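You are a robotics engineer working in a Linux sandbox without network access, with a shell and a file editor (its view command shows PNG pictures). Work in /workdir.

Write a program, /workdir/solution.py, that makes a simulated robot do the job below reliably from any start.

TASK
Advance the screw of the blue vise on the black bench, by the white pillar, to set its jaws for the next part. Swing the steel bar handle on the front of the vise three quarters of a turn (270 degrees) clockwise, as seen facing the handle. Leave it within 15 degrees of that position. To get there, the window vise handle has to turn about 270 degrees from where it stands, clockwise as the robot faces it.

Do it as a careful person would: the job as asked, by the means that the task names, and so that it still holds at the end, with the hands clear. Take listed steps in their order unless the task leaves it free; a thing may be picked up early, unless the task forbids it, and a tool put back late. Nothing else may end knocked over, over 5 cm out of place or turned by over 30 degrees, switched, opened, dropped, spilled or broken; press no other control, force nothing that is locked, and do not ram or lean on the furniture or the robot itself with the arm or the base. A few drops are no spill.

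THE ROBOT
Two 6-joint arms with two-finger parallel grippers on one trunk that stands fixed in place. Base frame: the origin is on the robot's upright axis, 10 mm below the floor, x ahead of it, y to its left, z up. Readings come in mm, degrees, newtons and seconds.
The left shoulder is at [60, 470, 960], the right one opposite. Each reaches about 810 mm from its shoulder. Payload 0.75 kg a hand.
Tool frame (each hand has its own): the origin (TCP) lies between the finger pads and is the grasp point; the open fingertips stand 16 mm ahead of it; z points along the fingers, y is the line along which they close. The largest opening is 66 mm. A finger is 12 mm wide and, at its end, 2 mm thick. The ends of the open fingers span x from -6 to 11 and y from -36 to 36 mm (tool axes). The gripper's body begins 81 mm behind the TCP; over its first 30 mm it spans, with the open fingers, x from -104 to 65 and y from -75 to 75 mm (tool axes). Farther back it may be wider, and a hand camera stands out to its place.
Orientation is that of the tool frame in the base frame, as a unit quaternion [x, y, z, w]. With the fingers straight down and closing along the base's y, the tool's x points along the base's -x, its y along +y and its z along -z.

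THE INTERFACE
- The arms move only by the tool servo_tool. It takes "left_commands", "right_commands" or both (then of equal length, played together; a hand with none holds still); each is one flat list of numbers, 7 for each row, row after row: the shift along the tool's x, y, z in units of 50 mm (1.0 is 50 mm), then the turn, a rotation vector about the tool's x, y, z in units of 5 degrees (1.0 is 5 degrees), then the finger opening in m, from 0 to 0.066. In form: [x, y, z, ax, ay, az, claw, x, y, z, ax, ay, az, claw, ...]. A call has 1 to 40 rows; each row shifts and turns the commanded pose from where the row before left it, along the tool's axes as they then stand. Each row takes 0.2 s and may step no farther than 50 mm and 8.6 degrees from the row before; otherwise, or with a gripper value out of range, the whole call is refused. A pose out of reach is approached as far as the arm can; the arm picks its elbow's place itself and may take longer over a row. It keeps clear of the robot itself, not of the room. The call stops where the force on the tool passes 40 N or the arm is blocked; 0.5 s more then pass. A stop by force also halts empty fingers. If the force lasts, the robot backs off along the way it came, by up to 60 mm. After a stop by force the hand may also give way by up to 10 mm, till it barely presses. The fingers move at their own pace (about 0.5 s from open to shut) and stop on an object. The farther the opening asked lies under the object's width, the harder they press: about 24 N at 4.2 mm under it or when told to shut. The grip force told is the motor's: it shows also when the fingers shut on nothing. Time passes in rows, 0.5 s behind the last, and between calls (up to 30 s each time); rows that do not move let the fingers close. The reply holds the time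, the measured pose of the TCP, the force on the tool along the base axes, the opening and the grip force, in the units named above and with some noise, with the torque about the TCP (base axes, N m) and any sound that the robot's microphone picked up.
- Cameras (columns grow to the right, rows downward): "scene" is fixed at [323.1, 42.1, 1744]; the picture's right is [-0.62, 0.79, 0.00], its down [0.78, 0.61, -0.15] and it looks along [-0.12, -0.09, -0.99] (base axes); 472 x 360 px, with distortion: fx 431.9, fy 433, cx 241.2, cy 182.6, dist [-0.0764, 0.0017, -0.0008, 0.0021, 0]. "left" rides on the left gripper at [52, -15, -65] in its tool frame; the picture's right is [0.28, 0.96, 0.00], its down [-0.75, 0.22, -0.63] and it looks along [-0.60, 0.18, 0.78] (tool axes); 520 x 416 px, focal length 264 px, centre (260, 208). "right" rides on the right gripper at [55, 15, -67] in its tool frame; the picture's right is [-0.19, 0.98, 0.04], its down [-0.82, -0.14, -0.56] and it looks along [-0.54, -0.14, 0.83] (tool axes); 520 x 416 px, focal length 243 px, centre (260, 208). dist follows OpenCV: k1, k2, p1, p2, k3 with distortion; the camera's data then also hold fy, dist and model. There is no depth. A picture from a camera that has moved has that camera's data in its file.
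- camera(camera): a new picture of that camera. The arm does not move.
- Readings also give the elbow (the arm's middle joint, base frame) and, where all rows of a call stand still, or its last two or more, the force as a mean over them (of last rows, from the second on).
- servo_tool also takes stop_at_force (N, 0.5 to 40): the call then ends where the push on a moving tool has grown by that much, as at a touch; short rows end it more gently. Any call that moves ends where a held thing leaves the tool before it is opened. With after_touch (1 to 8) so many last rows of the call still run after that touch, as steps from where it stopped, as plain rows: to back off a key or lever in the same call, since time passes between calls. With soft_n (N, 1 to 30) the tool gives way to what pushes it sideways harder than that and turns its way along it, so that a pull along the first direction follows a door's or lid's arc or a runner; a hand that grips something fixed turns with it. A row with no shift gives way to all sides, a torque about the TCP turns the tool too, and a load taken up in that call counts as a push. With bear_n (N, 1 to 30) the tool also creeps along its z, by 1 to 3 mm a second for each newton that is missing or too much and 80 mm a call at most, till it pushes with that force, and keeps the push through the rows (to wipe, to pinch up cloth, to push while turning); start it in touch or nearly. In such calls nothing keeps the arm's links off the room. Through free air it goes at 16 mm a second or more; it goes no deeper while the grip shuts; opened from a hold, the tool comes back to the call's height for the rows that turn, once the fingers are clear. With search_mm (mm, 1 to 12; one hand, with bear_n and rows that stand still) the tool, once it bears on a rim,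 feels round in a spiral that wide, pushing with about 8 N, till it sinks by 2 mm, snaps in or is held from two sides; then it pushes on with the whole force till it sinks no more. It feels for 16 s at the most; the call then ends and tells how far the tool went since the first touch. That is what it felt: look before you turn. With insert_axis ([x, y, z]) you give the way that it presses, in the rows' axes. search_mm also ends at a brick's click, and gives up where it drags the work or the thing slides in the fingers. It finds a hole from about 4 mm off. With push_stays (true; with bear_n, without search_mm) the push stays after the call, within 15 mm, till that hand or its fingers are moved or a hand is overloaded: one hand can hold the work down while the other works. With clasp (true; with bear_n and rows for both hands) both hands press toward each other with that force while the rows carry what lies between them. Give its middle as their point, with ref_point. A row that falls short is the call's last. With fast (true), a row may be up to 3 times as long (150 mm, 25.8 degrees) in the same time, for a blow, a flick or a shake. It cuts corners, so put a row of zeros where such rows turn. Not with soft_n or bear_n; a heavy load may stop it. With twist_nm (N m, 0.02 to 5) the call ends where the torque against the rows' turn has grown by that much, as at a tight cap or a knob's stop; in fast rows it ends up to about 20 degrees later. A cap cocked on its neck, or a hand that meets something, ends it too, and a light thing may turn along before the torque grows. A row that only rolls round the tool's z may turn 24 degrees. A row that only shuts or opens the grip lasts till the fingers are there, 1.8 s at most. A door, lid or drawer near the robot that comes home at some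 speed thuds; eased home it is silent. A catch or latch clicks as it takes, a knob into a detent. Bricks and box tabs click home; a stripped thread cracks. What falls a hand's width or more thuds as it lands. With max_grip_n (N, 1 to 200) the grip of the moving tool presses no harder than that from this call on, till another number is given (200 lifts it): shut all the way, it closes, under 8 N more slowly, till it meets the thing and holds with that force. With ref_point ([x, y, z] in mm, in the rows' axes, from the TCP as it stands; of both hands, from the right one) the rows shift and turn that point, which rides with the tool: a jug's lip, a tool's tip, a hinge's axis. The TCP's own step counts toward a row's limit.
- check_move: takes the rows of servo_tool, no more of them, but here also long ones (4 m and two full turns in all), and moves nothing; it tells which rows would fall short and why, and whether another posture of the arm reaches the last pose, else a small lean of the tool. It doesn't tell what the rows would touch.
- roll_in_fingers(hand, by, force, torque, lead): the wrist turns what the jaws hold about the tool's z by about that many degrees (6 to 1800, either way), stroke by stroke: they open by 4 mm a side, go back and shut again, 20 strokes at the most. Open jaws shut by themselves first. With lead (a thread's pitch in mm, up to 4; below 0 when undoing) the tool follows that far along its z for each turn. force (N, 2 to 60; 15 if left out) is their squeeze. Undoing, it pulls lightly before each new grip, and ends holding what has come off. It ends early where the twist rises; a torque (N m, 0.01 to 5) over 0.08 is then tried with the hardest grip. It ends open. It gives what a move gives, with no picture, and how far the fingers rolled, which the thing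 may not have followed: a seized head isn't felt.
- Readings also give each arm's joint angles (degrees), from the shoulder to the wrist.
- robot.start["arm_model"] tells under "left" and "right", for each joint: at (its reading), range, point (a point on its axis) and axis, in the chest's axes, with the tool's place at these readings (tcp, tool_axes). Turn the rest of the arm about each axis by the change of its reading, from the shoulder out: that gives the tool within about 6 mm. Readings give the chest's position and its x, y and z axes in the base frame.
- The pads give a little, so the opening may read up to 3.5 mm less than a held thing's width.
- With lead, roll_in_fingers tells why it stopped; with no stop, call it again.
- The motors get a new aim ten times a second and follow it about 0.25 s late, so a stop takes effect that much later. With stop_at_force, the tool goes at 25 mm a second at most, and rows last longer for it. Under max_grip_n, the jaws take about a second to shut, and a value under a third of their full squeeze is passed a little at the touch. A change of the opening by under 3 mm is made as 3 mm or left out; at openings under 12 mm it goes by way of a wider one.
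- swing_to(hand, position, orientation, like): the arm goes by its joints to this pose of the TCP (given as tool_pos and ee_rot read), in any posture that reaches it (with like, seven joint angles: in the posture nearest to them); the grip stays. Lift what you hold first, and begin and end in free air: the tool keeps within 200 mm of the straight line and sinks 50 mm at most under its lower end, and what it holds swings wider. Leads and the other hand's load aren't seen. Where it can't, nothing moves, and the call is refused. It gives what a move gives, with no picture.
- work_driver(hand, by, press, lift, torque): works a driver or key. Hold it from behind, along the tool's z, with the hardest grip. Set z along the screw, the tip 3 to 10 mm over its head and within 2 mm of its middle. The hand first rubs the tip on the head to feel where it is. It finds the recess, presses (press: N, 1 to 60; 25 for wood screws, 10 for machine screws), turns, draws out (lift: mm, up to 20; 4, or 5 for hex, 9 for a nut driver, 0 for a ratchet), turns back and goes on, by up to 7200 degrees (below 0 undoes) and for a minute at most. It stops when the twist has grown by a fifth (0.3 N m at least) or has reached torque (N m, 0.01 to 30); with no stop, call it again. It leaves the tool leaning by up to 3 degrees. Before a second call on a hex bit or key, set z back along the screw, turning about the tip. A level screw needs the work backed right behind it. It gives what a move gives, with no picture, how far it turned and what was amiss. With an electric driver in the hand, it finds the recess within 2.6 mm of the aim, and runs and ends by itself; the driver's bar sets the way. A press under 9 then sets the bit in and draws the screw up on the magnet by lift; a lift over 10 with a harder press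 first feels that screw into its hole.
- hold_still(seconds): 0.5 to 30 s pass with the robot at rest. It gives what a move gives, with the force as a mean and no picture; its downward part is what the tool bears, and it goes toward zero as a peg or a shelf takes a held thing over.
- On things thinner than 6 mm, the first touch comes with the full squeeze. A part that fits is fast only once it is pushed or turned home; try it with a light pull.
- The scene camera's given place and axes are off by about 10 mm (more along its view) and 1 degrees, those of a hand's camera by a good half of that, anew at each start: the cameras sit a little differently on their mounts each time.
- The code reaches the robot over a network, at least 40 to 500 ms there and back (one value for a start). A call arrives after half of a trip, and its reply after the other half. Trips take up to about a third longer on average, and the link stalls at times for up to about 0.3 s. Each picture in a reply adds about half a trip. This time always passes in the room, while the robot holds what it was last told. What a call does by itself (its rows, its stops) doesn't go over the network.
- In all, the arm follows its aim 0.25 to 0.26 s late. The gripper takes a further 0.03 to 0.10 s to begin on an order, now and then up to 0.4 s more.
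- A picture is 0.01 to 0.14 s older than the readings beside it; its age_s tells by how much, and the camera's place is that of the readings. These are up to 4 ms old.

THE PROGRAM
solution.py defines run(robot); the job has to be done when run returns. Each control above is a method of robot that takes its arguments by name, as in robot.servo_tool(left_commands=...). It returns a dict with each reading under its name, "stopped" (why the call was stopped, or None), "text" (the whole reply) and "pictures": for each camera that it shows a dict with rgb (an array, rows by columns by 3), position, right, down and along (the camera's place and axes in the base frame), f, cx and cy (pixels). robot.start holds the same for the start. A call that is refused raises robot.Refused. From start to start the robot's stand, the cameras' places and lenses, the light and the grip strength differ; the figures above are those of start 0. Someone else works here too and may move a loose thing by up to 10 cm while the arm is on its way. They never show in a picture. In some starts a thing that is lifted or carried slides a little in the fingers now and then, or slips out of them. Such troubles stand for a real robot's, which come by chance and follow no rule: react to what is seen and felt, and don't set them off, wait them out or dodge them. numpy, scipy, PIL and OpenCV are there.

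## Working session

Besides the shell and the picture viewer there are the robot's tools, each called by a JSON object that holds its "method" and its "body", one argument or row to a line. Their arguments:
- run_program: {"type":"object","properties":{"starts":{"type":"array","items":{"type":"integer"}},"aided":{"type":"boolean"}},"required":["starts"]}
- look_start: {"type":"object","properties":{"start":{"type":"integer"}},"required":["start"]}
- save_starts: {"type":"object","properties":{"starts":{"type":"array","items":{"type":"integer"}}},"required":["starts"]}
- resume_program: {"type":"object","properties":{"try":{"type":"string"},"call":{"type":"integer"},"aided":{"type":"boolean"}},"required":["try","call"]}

Start 0 reads:
clock: 0.0
left_tool_pos: [264.2, 120.4, 1078.9]
left_ee_rot: [0.0, 1.0, 0.006, -0.004]
left_wrist_force: [0.1, 0.4, -0.4]
left_moment: [-0.09, -0.06, -0.03]
left_width: 66.0
left_gripper_force: 0.0
left_joint angles: [59.7, 9.7, 0.0, 73.9, 0.1, 97.2, 59.7]
left_elbow: [114.8, 375.0, 1245.9]
right_tool_pos: [266.8, -113.0, 1079.1]
right_ee_rot: [0.001, 1.0, -0.005, -0.003]
right_wrist_force: [0.0, -0.2, -0.3]
right_moment: [-0.03, 0.05, 0.0]
right_width: 66.0
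right_gripper_force: 0.0
right_joint angles: [59.9, 11.3, 0.0, 71.8, 0.0, 97.7, 59.9]
right_elbow: [118.9, -369.0, 1243.1]
chest position: [-0.0, 0.1, 960.1]
chest axes: [[1.0, 0.0, 0.0], [0.0, 1.0, 0.0], [0.0, 0.0, 1.0]]
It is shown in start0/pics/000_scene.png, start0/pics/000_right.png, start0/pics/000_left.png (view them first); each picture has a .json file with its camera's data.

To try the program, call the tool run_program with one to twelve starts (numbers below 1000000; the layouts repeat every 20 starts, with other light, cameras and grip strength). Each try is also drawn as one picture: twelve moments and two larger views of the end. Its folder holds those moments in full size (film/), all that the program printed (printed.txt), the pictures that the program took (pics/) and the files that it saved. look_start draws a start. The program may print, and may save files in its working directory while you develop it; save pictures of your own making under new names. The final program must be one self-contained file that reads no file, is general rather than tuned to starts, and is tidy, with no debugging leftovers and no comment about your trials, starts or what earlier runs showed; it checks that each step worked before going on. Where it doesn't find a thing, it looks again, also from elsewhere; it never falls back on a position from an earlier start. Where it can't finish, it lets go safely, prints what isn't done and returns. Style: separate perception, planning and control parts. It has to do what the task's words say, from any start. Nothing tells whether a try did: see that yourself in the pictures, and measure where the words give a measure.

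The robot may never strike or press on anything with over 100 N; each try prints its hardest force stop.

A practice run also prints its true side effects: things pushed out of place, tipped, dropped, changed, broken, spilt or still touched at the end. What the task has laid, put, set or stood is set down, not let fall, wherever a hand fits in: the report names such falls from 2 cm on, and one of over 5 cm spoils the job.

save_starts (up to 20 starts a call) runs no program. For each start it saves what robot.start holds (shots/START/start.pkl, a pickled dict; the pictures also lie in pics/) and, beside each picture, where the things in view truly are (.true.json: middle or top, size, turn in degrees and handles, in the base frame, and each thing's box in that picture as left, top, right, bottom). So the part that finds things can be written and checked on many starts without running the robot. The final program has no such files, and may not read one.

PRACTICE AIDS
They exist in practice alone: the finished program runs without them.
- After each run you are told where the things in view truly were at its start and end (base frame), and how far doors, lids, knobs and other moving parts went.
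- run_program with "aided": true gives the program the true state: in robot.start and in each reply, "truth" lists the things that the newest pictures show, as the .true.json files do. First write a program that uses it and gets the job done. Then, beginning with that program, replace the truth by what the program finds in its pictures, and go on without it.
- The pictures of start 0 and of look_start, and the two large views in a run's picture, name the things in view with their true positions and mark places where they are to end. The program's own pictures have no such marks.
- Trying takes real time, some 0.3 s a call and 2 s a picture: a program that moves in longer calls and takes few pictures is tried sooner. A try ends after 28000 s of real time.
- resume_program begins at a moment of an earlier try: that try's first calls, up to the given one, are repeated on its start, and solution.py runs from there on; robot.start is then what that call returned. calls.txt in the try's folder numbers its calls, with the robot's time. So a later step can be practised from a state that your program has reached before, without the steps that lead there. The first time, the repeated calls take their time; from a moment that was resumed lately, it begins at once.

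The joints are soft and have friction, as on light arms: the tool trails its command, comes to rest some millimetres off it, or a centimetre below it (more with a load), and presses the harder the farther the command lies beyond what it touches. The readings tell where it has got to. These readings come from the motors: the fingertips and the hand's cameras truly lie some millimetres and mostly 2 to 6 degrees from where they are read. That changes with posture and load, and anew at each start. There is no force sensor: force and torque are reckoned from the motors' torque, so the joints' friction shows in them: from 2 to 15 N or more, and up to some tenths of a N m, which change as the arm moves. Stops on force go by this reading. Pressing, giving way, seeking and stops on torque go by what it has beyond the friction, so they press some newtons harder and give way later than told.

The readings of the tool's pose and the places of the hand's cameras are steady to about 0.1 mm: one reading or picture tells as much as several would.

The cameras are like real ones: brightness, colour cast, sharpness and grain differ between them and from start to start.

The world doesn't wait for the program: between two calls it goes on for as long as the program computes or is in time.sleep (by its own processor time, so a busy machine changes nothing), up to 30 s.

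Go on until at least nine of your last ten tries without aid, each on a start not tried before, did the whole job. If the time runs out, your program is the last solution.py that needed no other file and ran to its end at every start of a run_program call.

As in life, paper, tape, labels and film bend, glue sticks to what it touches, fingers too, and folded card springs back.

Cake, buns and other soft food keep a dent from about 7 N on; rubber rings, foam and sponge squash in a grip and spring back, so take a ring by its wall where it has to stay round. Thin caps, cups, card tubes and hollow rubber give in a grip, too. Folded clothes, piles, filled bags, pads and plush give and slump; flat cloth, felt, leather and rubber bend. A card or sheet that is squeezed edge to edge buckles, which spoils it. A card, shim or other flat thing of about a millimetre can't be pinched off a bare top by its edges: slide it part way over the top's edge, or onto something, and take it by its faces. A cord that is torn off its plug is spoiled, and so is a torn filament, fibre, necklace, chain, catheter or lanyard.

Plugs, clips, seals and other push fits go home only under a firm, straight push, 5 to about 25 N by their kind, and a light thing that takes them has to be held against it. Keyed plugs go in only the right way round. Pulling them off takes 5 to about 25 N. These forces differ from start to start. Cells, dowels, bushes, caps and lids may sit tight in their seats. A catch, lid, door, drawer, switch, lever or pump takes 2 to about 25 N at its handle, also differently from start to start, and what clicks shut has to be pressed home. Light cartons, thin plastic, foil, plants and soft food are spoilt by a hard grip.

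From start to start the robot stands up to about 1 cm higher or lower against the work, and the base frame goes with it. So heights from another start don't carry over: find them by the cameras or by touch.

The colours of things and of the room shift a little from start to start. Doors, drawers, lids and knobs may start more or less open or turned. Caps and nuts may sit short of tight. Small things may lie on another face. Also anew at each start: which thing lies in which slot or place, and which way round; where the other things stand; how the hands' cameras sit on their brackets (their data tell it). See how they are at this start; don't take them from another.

View /workdir/start0/pics/000_scene.png

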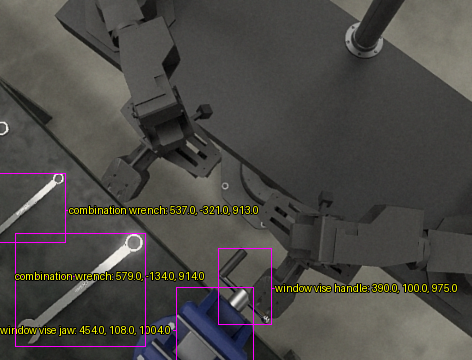

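View /workdir/start0/pics/000_right.png

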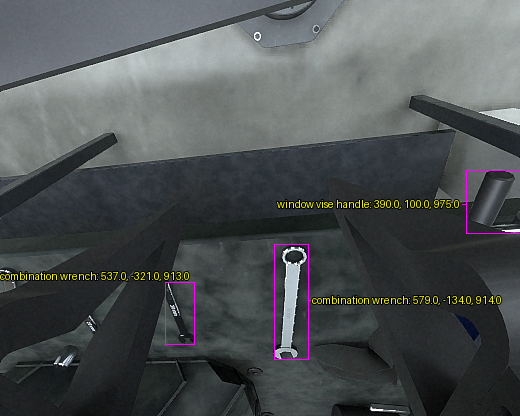

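View /workdir/start0/pics/000_left.png

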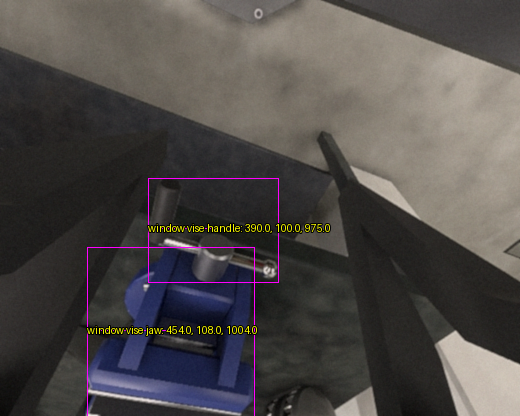

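```bash
cd /workdir; ls -laR . | head -50; for f in start0/pics/*.json; do echo $f; cat $f; echo; done; nproc; python3 -V
```

```text
.:
total 16
drwxr-xr-x  4 agent agent 4096 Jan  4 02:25 .
drwxr-xr-x 22 root  root  4096 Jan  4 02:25 ..
drwxr-xr-x  2 agent agent 4096 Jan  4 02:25 pics
drwxr-xr-x  3 agent agent 4096 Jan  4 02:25 start0

./pics:
total 8
drwxr-xr-x 2 agent agent 4096 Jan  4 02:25 .
drwxr-xr-x 4 agent agent 4096 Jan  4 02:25 ..

./start0:
total 12
drwxr-xr-x 3 agent agent 4096 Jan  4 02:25 .
drwxr-xr-x 4 agent agent 4096 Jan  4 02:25 ..
drwxr-xr-x 2 agent agent 4096 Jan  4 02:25 pics

./start0/pics:
total 844
drwxr-xr-x 2 agent agent   4096 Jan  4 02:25 .
drwxr-xr-x 3 agent agent   4096 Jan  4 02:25 ..
-rw-r--r-- 1 agent agent    195 Jan  1  1970 000_left.json
-rw-r--r-- 1 agent agent 283889 Jan  1  1970 000_left.png
-rw-r--r-- 1 agent agent    198 Jan  1  1970 000_right.json
-rw-r--r-- 1 agent agent 306194 Jan  1  1970 000_right.png
-rw-r--r-- 1 agent agent    273 Jan  1  1970 000_scene.json
-rw-r--r-- 1 agent agent 246635 Jan  1  1970 000_scene.png
start0/pics/000_left.json
{"position": [212.1, 105.3, 1144.6], "right": [-0.278, 0.9604, 0.0159], "down": [0.7526, 0.2075, 0.6248], "along": [0.5968, 0.1857, -0.7806], "f": 263.8, "cx": 260.0, "cy": 208.0, "age_s": 0.053}
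start0/pics/000_right.json
{"position": [211.8, -97.9, 1145.8], "right": [0.1941, 0.9799, -0.0479], "down": [0.8187, -0.1348, 0.5581], "along": [0.5404, -0.1476, -0.8284], "f": 243.1, "cx": 260.0, "cy": 208.0, "age_s": 0.023}
start0/pics/000_scene.json
{"position": [323.1, 42.1, 1744.0], "right": [-0.616, 0.7877, 0.0], "down": [0.7789, 0.6092, -0.1488], "along": [-0.1172, -0.0917, -0.9889], "f": 431.9, "cx": 241.2, "cy": 182.6, "fy": 433.0, "dist": [-0.0764, 0.0017, -0.0008, 0.0021, 0], "model": "radial", "age_s": 0.036}
2
Python 3.13.15
```

{"method": "save_starts", "body": {
  "starts": [0,1,2,3,4,5,6,7,8,9,10,11,12,13,14,15,16,17,18,19]
}}

```text
shots/0: start.pkl, pics/000_scene.true.json, pics/000_right.true.json, pics/000_left.true.json
shots/1: start.pkl, pics/000_scene.true.json, pics/000_right.true.json, pics/000_left.true.json
shots/2: start.pkl, pics/000_scene.true.json, pics/000_right.true.json, pics/000_left.true.json
shots/3: start.pkl, pics/000_scene.true.json, pics/000_right.true.json, pics/000_left.true.json
shots/4: start.pkl, pics/000_scene.true.json, pics/000_right.true.json, pics/000_left.true.json
shots/5: start.pkl, pics/000_scene.true.json, pics/000_right.true.json, pics/000_left.true.json
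shots/6: start.pkl, pics/000_scene.true.json, pics/000_right.true.json, pics/000_left.true.json
shots/7: start.pkl, pics/000_scene.true.json, pics/000_right.true.json, pics/000_left.true.json
shots/8: start.pkl, pics/000_scene.true.json, pics/000_right.true.json, pics/000_left.true.json
shots/9: start.pkl, pics/000_scene.true.json, pics/000_right.true.json, pics/000_left.true.json
shots/10: start.pkl, pics/000_scene.true.json, pics/000_right.true.json, pics/000_left.true.json
shots/11: start.pkl, pics/000_scene.true.json, pics/000_right.true.json, pics/000_left.true.json
shots/12: start.pkl, pics/000_scene.true.json, pics/000_right.true.json, pics/000_left.true.json
shots/13: start.pkl, pics/000_scene.true.json, pics/000_right.true.json, pics/000_left.true.json
shots/14: start.pkl, pics/000_scene.true.json, pics/000_right.true.json, pics/000_left.true.json
shots/15: start.pkl, pics/000_scene.true.json, pics/000_right.true.json, pics/000_left.true.json
shots/16: start.pkl, pics/000_scene.true.json, pics/000_right.true.json, pics/000_left.true.json
shots/17: start.pkl, pics/000_scene.true.json, pics/000_right.true.json, pics/000_left.true.json
shots/18: start.pkl, pics/000_scene.true.json, pics/000_right.true.json, pics/000_left.true.json
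shots/19: start.pkl, pics/000_scene.true.json, pics/000_right.true.json, pics/000_left.true.json
```

{"method": "look_start", "body": {
  "start": 1
}}

```text
clock: 0.0
left_tool_pos: [266.9, 115.1, 1099.4]
left_ee_rot: [0.0, 1.0, 0.004, -0.003]
left_wrist_force: [0.6, 0.2, -0.2]
left_moment: [-0.07, -0.03, 0.01]
left_width: 65.9
left_gripper_force: 0.1
left_joint angles: [59.8, 11.5, 0.0, 67.5, 0.0, 101.6, 59.8]
left_elbow: [120.0, 367.9, 1242.0]
right_tool_pos: [311.8, -167.6, 1063.4]
right_ee_rot: [0.0, 1.0, -0.005, -0.004]
right_wrist_force: [-0.6, 0.4, 0.6]
right_moment: [-0.04, 0.03, 0.01]
right_width: 65.9
right_gripper_force: 0.0
right_joint angles: [50.2, 7.2, 0.0, 80.3, 0.0, 93.3, 50.1]
right_elbow: [122.0, -396.1, 1250.0]
chest position: [0.1, 0.1, 959.7]
chest axes: [[1.0, 0.0, 0.0], [0.0, 1.0, 0.0], [0.0, 0.0, 1.0]]
pictures: runs/002_start1/pics/000_scene.png, runs/002_start1/pics/000_right.png, runs/002_start1/pics/000_left.png
```

```bash
cd /workdir; cat shots/0/pics/*.true.json; python3 -c "
import pickle,pprint
d=pickle.load(open('shots/0/start.pkl','rb'))
for k,v in d.items():
    if k=='pictures':
        for c,p in v.items(): print(c,{a:(b if a!='rgb' else b.shape) for a,b in p.items()})
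    else: print(k,':',v)
"
python3 - <<'E'
import json,glob
for s in range(20):
    seen={}
    for f in glob.glob(f'shots/{s}/pics/*.true.json'):
        d=json.load(open(f))
        for t in (d if isinstance(d,list) else d.get('things',[])):
            if 'vise' in str(t.get('name')): seen[t['name']]={k:v for k,v in t.items() if k not in('box','name')}
    print(s,seen)
E
```

```text
{"time_s": 0.0, "things": [{"name": "window vise handle", "centre": [390.0, 100.0, 975.0], "handles": [[356.0, 65.0, 975.0]], "moves": "turns", "axis": [1.0, -0.1, 0.0], "pivot": [396.0, 114.0, 975.0], "now": 0.0, "shut_open": [0.0, 3600.0], "box": [148, 178, 278, 282]}, {"name": "window vise jaw", "centre": [454.0, 108.0, 1004.0], "moves": "slides", "axis": [1.0, -0.1, 0.0], "now": 0.0, "shut_open": [0.0, 50.0], "box": [87, 247, 254, 416]}, {"name": "combination wrench", "centre": [579.0, -134.0, 914.0], "size": [295.0, 46.0, 8.0], "yaw": -12.0, "tilt": 0, "foot_top_z": [910.0, 918.0]}, {"name": "combination wrench", "centre": [537.0, -321.0, 913.0], "size": [206.0, 29.0, 7.0], "yaw": -10.0, "tilt": 0, "foot_top_z": [910.0, 916.0]}]}{"time_s": 0.0, "things": [{"name": "window vise handle", "centre": [390.0, 100.0, 975.0], "handles": [[356.0, 65.0, 975.0]], "moves": "turns", "axis": [1.0, -0.1, 0.0], "pivot": [396.0, 114.0, 975.0], "now": 0.0, "shut_open": [0.0, 3600.0], "box": [466, 170, 520, 233]}, {"name": "window vise jaw", "centre": [454.0, 108.0, 1004.0], "moves": "slides", "axis": [1.0, -0.1, 0.0], "now": 0.0, "shut_open": [0.0, 50.0]}, {"name": "combination wrench", "centre": [579.0, -134.0, 914.0], "size": [295.0, 46.0, 8.0], "yaw": -12.0, "tilt": 0, "foot_top_z": [910.0, 918.0], "box": [274, 244, 308, 359]}, {"name": "combination wrench", "centre": [537.0, -321.0, 913.0], "size":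 [206.0, 29.0, 7.0], "yaw": -10.0, "tilt": 0, "foot_top_z": [910.0, 916.0], "box": [165, 282, 194, 344]}]}{"time_s": 0.0, "things": [{"name": "window vise handle", "centre": [390.0, 100.0, 975.0], "handles": [[356.0, 65.0, 975.0]], "moves": "turns", "axis": [1.0, -0.1, 0.0], "pivot": [396.0, 114.0, 975.0], "now": 0.0, "shut_open": [0.0, 3600.0], "box": [218, 248, 271, 324]}, {"name": "window vise jaw", "centre": [454.0, 108.0, 1004.0], "moves": "slides", "axis": [1.0, -0.1, 0.0], "now": 0.0, "shut_open": [0.0, 50.0], "box": [176, 287, 253, 372]}, {"name": "combination wrench", "centre": [579.0, -134.0, 914.0], "size": [295.0, 46.0, 8.0], "yaw": -12.0, "tilt": 0, "foot_top_z": [910.0, 918.0], "box": [15, 233, 145, 346]}, {"name": "combination wrench", "centre": [537.0, -321.0, 913.0], "size": [206.0, 29.0, 7.0], "yaw": -10.0, "tilt": 0, "foot_top_z": [910.0, 916.0], "box": [-5, 173, 65, 242]}]}stopped : None
text : clock: 0.0
left_tool_pos: [264.2, 120.4, 1078.9]
left_ee_rot: [0.0, 1.0, 0.006, -0.004]
left_wrist_force: [0.1, 0.4, -0.4]
left_moment: [-0.09, -0.06, -0.03]
left_width: 66.0
left_gripper_force: 0.0
left_joint angles: [59.7, 9.7, 0.0, 73.9, 0.1, 97.2, 59.7]
left_elbow: [114.8, 375.0, 1245.9]
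right_tool_pos: [266.8, -113.0, 1079.1]
right_ee_rot: [0.001, 1.0, -0.005, -0.003]
right_wrist_force: [0.0, -0.2, -0.3]
right_moment: [-0.03, 0.05, 0.0]
right_width: 66.0
right_gripper_force: 0.0
right_joint angles: [59.9, 11.3, 0.0, 71.8, 0.0, 97.7, 59.9]
right_elbow: [118.9, -369.0, 1243.1]
chest position: [-0.0, 0.1, 960.1]
chest axes: [[1.0, 0.0, 0.0], [0.0, 1.0, 0.0], [0.0, 0.0, 1.0]]
clock : 0.0
left_tool_pos : [264.2, 120.4, 1078.9]
left_ee_rot : [0.0, 1.0, 0.006, -0.004]
left_wrist_force : [0.1, 0.4, -0.4]
left_moment : [-0.09, -0.06, -0.03]
left_width : 66.0
left_gripper_force : 0.0
left_joint angles : [59.7, 9.7, 0.0, 73.9, 0.1, 97.2, 59.7]
left_elbow : [114.8, 375.0, 1245.9]
right_tool_pos : [266.8, -113.0, 1079.1]
right_ee_rot : [0.001, 1.0, -0.005, -0.003]
right_wrist_force : [0.0, -0.2, -0.3]
right_moment : [-0.03, 0.05, 0.0]
right_width : 66.0
right_gripper_force : 0.0
right_joint angles : [59.9, 11.3, 0.0, 71.8, 0.0, 97.7, 59.9]
right_elbow : [118.9, -369.0, 1243.1]
chest position : [-0.0, 0.1, 960.1]
chest axes : [[1.0, 0.0, 0.0], [0.0, 1.0, 0.0], [0.0, 0.0, 1.0]]
scene {'position': array([ 323.1,   42.1, 1744. ]), 'right': array([-0.616 ,  0.7877,  0.    ]), 'down': array([ 0.7789,  0.6092, -0.1488]), 'along': array([-0.1172, -0.0917, -0.9889]), 'f': 431.9, 'cx': 241.2, 'cy': 182.6, 'fy': 433.0, 'dist': array([-0.0764,  0.0017, -0.0008,  0.0021,  0.    ]), 'model': 'radial', 'age_s': 0.036, 'rgb': (360, 472, 3)}
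right {'position': array([ 211.8,  -97.9, 1145.8]), 'right': array([ 0.1941,  0.9799, -0.0479]), 'down': array([ 0.8187, -0.1348,  0.5581]), 'along': array([ 0.5404, -0.1476, -0.8284]), 'f': 243.1, 'cx': 260.0, 'cy': 208.0, 'age_s': 0.023, 'rgb': (416, 520, 3)}
left {'position': array([ 212.1,  105.3, 1144.6]), 'right': array([-0.278 ,  0.9604,  0.0159]), 'down': array([0.7526, 0.2075, 0.6248]), 'along': array([ 0.5968,  0.1857, -0.7806]), 'f': 263.8, 'cx': 260.0, 'cy': 208.0, 'age_s': 0.053, 'rgb': (416, 520, 3)}
arm_model : {'left': {'at': [59.74, 9.75, 0.0, 73.91, 0.05, 97.17, 59.66], 'range': [[-175.0, 175.0], [-104.0, 70.0], [0.0, 0.0], [2.0, 178.0], [-175.0, 175.0], [-105.0, 126.0], [-175.0, 175.0]], 'point': [[60.0, 470.0, -48.0], [60.0, 470.0, 0.0], [60.0, 470.0, 0.0], [115.2, 375.4, 285.6], [215.3, 203.7, 307.7], [265.4, 117.9, 318.7], [264.6, 119.1, 214.0]], 'axis': [[0.0, 0.0, -1.0], [0.8638, 0.5039, 0.0], [0.0, 0.0, 0.0], [0.8638, 0.5039, 0.0], [-0.5008, 0.8585, -0.1105], [0.8638, 0.5038, -0.0009], [0.008, -0.012, 0.9999]], 'slides': [False, False, False, False, False, False, False], 'tcp': [263.9, 120.3, 119.0], 'tool_axes': [[-1.0, 0.0007, 0.0073], [0.0008, 0.9999, 0.0119], [-0.0072, 0.012, -0.9999]]}, 'right': {'at': [59.9, 11.3, 0.0, 71.76, -0.02, 97.68, 59.91], 'range': [[-175.0, 175.0], [-104.0, 70.0], [0.0, 0.0], [2.0, 178.0], [-175.0, 175.0], [-105.0, 126.0], [-175.0, 175.0]], 'point': [[60.0, -470.0, -48.1], [60.0, -470.0, 0.0], [60.0, -470.0, 0.0], [118.8, -368.6, 282.5], [218.3, -196.9, 306.7], [268.1, -111.0, 318.8], [267.4, -112.2, 214.0]], 'axis': [[0.0, 0.0, 1.0], [-0.8652, 0.5015, 0.0], [0.0, 0.0, 0.0], [-0.8652, 0.5015, 0.0], [0.4978, 0.8588, 0.1209], [-0.8652, 0.5015, -0.0004], [-0.0061, -0.0113, -0.9999]], 'slides': [False, False, False, False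, False, False, False], 'tcp': [266.9, -113.2, 119.0], 'tool_axes': [[-1.0, 0.001, 0.0053], [0.0009, 0.9999, -0.0113], [-0.0053, -0.0113, -0.9999]]}}
0 {'window vise handle': {'centre': [390.0, 100.0, 975.0], 'handles': [[356.0, 65.0, 975.0]], 'moves': 'turns', 'axis': [1.0, -0.1, 0.0], 'pivot': [396.0, 114.0, 975.0], 'now': 0.0, 'shut_open': [0.0, 3600.0]}, 'window vise jaw': {'centre': [454.0, 108.0, 1004.0], 'moves': 'slides', 'axis': [1.0, -0.1, 0.0], 'now': 0.0, 'shut_open': [0.0, 50.0]}}
1 {'window vise handle': {'centre': [392.0, 88.0, 959.0], 'handles': [[361.0, 51.0, 959.0]], 'moves': 'turns', 'axis': [1.0, -0.04, 0.0], 'pivot': [398.0, 101.0, 959.0], 'now': 0.0, 'shut_open': [0.0, 3600.0]}, 'window vise jaw': {'centre': [456.0, 99.0, 988.0], 'moves': 'slides', 'axis': [1.0, -0.04, 0.0], 'now': 0.0, 'shut_open': [0.0, 50.0]}}
2 {'window vise handle': {'centre': [396.0, 104.0, 969.0], 'handles': [[368.0, 64.0, 969.0]], 'moves': 'turns', 'axis': [1.0, 0.04, 0.0], 'pivot': [401.0, 118.0, 969.0], 'now': 0.0, 'shut_open': [0.0, 3600.0]}, 'window vise jaw': {'centre': [458.0, 121.0, 998.0], 'moves': 'slides', 'axis': [1.0, 0.04, 0.0], 'now': 0.0, 'shut_open': [0.0, 50.0]}}
3 {'window vise handle': {'centre': [456.0, 98.0, 973.0], 'handles': [[429.0, 58.0, 973.0]], 'moves': 'turns', 'axis': [1.0, 0.07, 0.0], 'pivot': [460.0, 113.0, 973.0], 'now': 0.0, 'shut_open': [0.0, 3600.0]}, 'window vise jaw': {'centre': [518.0, 117.0, 1003.0], 'moves': 'slides', 'axis': [1.0, 0.07, 0.0], 'now': 0.0, 'shut_open': [0.0, 50.0]}}
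4 {'window vise handle': {'centre': [442.0, 145.0, 974.0], 'handles': [[411.0, 107.0, 974.0]], 'moves': 'turns', 'axis': [1.0, -0.02, 0.0], 'pivot': [447.0, 159.0, 974.0], 'now': 0.0, 'shut_open': [0.0, 3600.0]}, 'window vise jaw': {'centre': [505.0, 158.0, 1003.0], 'moves': 'slides', 'axis': [1.0, -0.02, 0.0], 'now': 0.0, 'shut_open': [0.0, 50.0]}}
5 {'window vise handle': {'centre': [370.0, 148.0, 973.0], 'handles': [[343.0, 108.0, 973.0]], 'moves': 'turns', 'axis': [1.0, 0.06, 0.0], 'pivot': [374.0, 162.0, 973.0], 'now': 0.0, 'shut_open': [0.0, 3600.0]}, 'window vise jaw': {'centre': [432.0, 165.0, 1003.0], 'moves': 'slides', 'axis': [1.0, 0.06, 0.0], 'now': 0.0, 'shut_open': [0.0, 50.0]}}
6 {'window vise handle': {'centre': [450.0, 102.0, 962.0], 'handles': [[423.0, 61.0, 962.0]], 'moves': 'turns', 'axis': [1.0, 0.08, 0.0], 'pivot': [454.0, 116.0, 962.0], 'now': 0.0, 'shut_open': [0.0, 3600.0]}, 'window vise jaw': {'centre': [511.0, 120.0, 992.0], 'moves': 'slides', 'axis': [1.0, 0.08, 0.0], 'now': 0.0, 'shut_open': [0.0, 50.0]}}
7 {'window vise handle': {'centre': [383.0, 158.0, 962.0], 'handles': [[357.0, 117.0, 962.0]], 'moves': 'turns', 'axis': [0.99, 0.1, 0.0], 'pivot': [386.0, 172.0, 962.0], 'now': 0.0, 'shut_open': [0.0, 3600.0]}, 'window vise jaw': {'centre': [444.0, 178.0, 991.0], 'moves': 'slides', 'axis': [0.99, 0.1, 0.0], 'now': 0.0, 'shut_open': [0.0, 50.0]}}
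8 {'window vise handle': {'centre': [405.0, 139.0, 957.0], 'handles': [[379.0, 97.0, 957.0]], 'moves': 'turns', 'axis': [0.99, 0.11, 0.0], 'pivot': [408.0, 153.0, 957.0], 'now': 0.0, 'shut_open': [0.0, 3600.0]}, 'window vise jaw': {'centre': [466.0, 159.0, 987.0], 'moves': 'slides', 'axis': [0.99, 0.11, 0.0], 'now': 0.0, 'shut_open': [0.0, 50.0]}}
9 {'window vise handle': {'centre': [449.0, 57.0, 970.0], 'handles': [[419.0, 20.0, 970.0]], 'moves': 'turns', 'axis': [1.0, -0.02, 0.0], 'pivot': [455.0, 71.0, 970.0], 'now': 0.0, 'shut_open': [0.0, 3600.0]}, 'window vise jaw': {'centre': [512.0, 70.0, 1000.0], 'moves': 'slides', 'axis': [1.0, -0.02, 0.0], 'now': 0.0, 'shut_open': [0.0, 50.0]}}
10 {'window vise handle': {'centre': [387.0, 63.0, 963.0], 'handles': [[355.0, 27.0, 963.0]], 'moves': 'turns', 'axis': [1.0, -0.05, 0.0], 'pivot': [393.0, 77.0, 963.0], 'now': 0.0, 'shut_open': [0.0, 3600.0]}, 'window vise jaw': {'centre': [451.0, 74.0, 993.0], 'moves': 'slides', 'axis': [1.0, -0.05, 0.0], 'now': 0.0, 'shut_open': [0.0, 50.0]}}
11 {'window vise handle': {'centre': [449.0, 127.0, 962.0], 'handles': [[421.0, 87.0, 962.0]], 'moves': 'turns', 'axis': [1.0, 0.05, 0.0], 'pivot': [454.0, 141.0, 962.0], 'now': 0.0, 'shut_open': [0.0, 3600.0]}, 'window vise jaw': {'centre': [511.0, 144.0, 992.0], 'moves': 'slides', 'axis': [1.0, 0.05, 0.0], 'now': 0.0, 'shut_open': [0.0, 50.0]}}
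12 {'window vise handle': {'centre': [428.0, 155.0, 958.0], 'handles': [[399.0, 116.0, 958.0]], 'moves': 'turns', 'axis': [1.0, 0.02, 0.0], 'pivot': [433.0, 169.0, 958.0], 'now': 0.0, 'shut_open': [0.0, 3600.0]}, 'window vise jaw': {'centre': [491.0, 170.0, 987.0], 'moves': 'slides', 'axis': [1.0, 0.02, 0.0], 'now': 0.0, 'shut_open': [0.0, 50.0]}}
13 {'window vise handle': {'centre': [384.0, 131.0, 974.0], 'handles': [[353.0, 94.0, 974.0]], 'moves': 'turns', 'axis': [1.0, -0.03, 0.0], 'pivot': [389.0, 145.0, 974.0], 'now': 0.0, 'shut_open': [0.0, 3600.0]}, 'window vise jaw': {'centre': [447.0, 143.0, 1004.0], 'moves': 'slides', 'axis': [1.0, -0.03, 0.0], 'now': 0.0, 'shut_open': [0.0, 50.0]}}
14 {'window vise handle': {'centre': [369.0, 93.0, 969.0], 'handles': [[340.0, 54.0, 969.0]], 'moves': 'turns', 'axis': [1.0, 0.05, 0.0], 'pivot': [373.0, 107.0, 969.0], 'now': 0.0, 'shut_open': [0.0, 3600.0]}, 'window vise jaw': {'centre': [431.0, 110.0, 998.0], 'moves': 'slides', 'axis': [1.0, 0.05, 0.0], 'now': 0.0, 'shut_open': [0.0, 50.0]}}
15 {'window vise handle': {'centre': [359.0, 138.0, 971.0], 'handles': [[334.0, 96.0, 971.0]], 'moves': 'turns', 'axis': [0.99, 0.11, 0.0], 'pivot': [363.0, 152.0, 971.0], 'now': 0.0, 'shut_open': [0.0, 3600.0]}, 'window vise jaw': {'centre': [420.0, 158.0, 1000.0], 'moves': 'slides', 'axis': [0.99, 0.11, 0.0], 'now': 0.0, 'shut_open': [0.0, 50.0]}}
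16 {'window vise handle': {'centre': [464.0, 69.0, 958.0], 'handles': [[431.0, 33.0, 958.0]], 'moves': 'turns', 'axis': [1.0, -0.08, 0.0], 'pivot': [470.0, 83.0, 958.0], 'now': 0.0, 'shut_open': [0.0, 3600.0]}, 'window vise jaw': {'centre': [527.0, 78.0, 987.0], 'moves': 'slides', 'axis': [1.0, -0.08, 0.0], 'now': 0.0, 'shut_open': [0.0, 50.0]}}
17 {'window vise handle': {'centre': [367.0, 86.0, 971.0], 'handles': [[338.0, 47.0, 971.0]], 'moves': 'turns', 'axis': [1.0, 0.05, 0.0], 'pivot': [371.0, 100.0, 971.0], 'now': 0.0, 'shut_open': [0.0, 3600.0]}, 'window vise jaw': {'centre': [428.0, 103.0, 1001.0], 'moves': 'slides', 'axis': [1.0, 0.05, 0.0], 'now': 0.0, 'shut_open': [0.0, 50.0]}}
18 {'window vise handle': {'centre': [367.0, 145.0, 964.0], 'handles': [[342.0, 104.0, 964.0]], 'moves': 'turns', 'axis': [0.99, 0.12, 0.0], 'pivot': [370.0, 159.0, 964.0], 'now': 0.0, 'shut_open': [0.0, 3600.0]}, 'window vise jaw': {'centre': [428.0, 166.0, 993.0], 'moves': 'slides', 'axis': [0.99, 0.12, 0.0], 'now': 0.0, 'shut_open': [0.0, 50.0]}}
19 {'window vise handle': {'centre': [458.0, 69.0, 964.0], 'handles': [[425.0, 33.0, 964.0]], 'moves': 'turns', 'axis': [1.0, -0.08, 0.0], 'pivot': [464.0, 82.0, 964.0], 'now': 0.0, 'shut_open': [0.0, 3600.0]}, 'window vise jaw': {'centre': [522.0, 78.0, 994.0], 'moves': 'slides', 'axis': [1.0, -0.08, 0.0], 'now': 0.0, 'shut_open': [0.0, 50.0]}}
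```

```bash
cd /workdir; mkdir -p tmp; python3 - <<'E'
import pickle,numpy as np
from PIL import Image
for cam in ['scene','left','right']:
    ims=[pickle.load(open(f'shots/{s}/start.pkl','rb'))['pictures'][cam]['rgb'] for s in range(20)]
    print(set(i.shape for i in ims))
    H=max(i.shape[0] for i in ims);W=max(i.shape[1] for i in ims)
    M=np.zeros((H*5,W*4,3),np.uint8)
    for k,i in enumerate(ims): M[k//4*H:k//4*H+i.shape[0],k%4*W:k%4*W+i.shape[1]]=i
    Image.fromarray(M).save(f'tmp/m_{cam}.png')
E
```

```text
{(360, 472, 3)}
{(416, 520, 3)}
{(416, 520, 3)}
```

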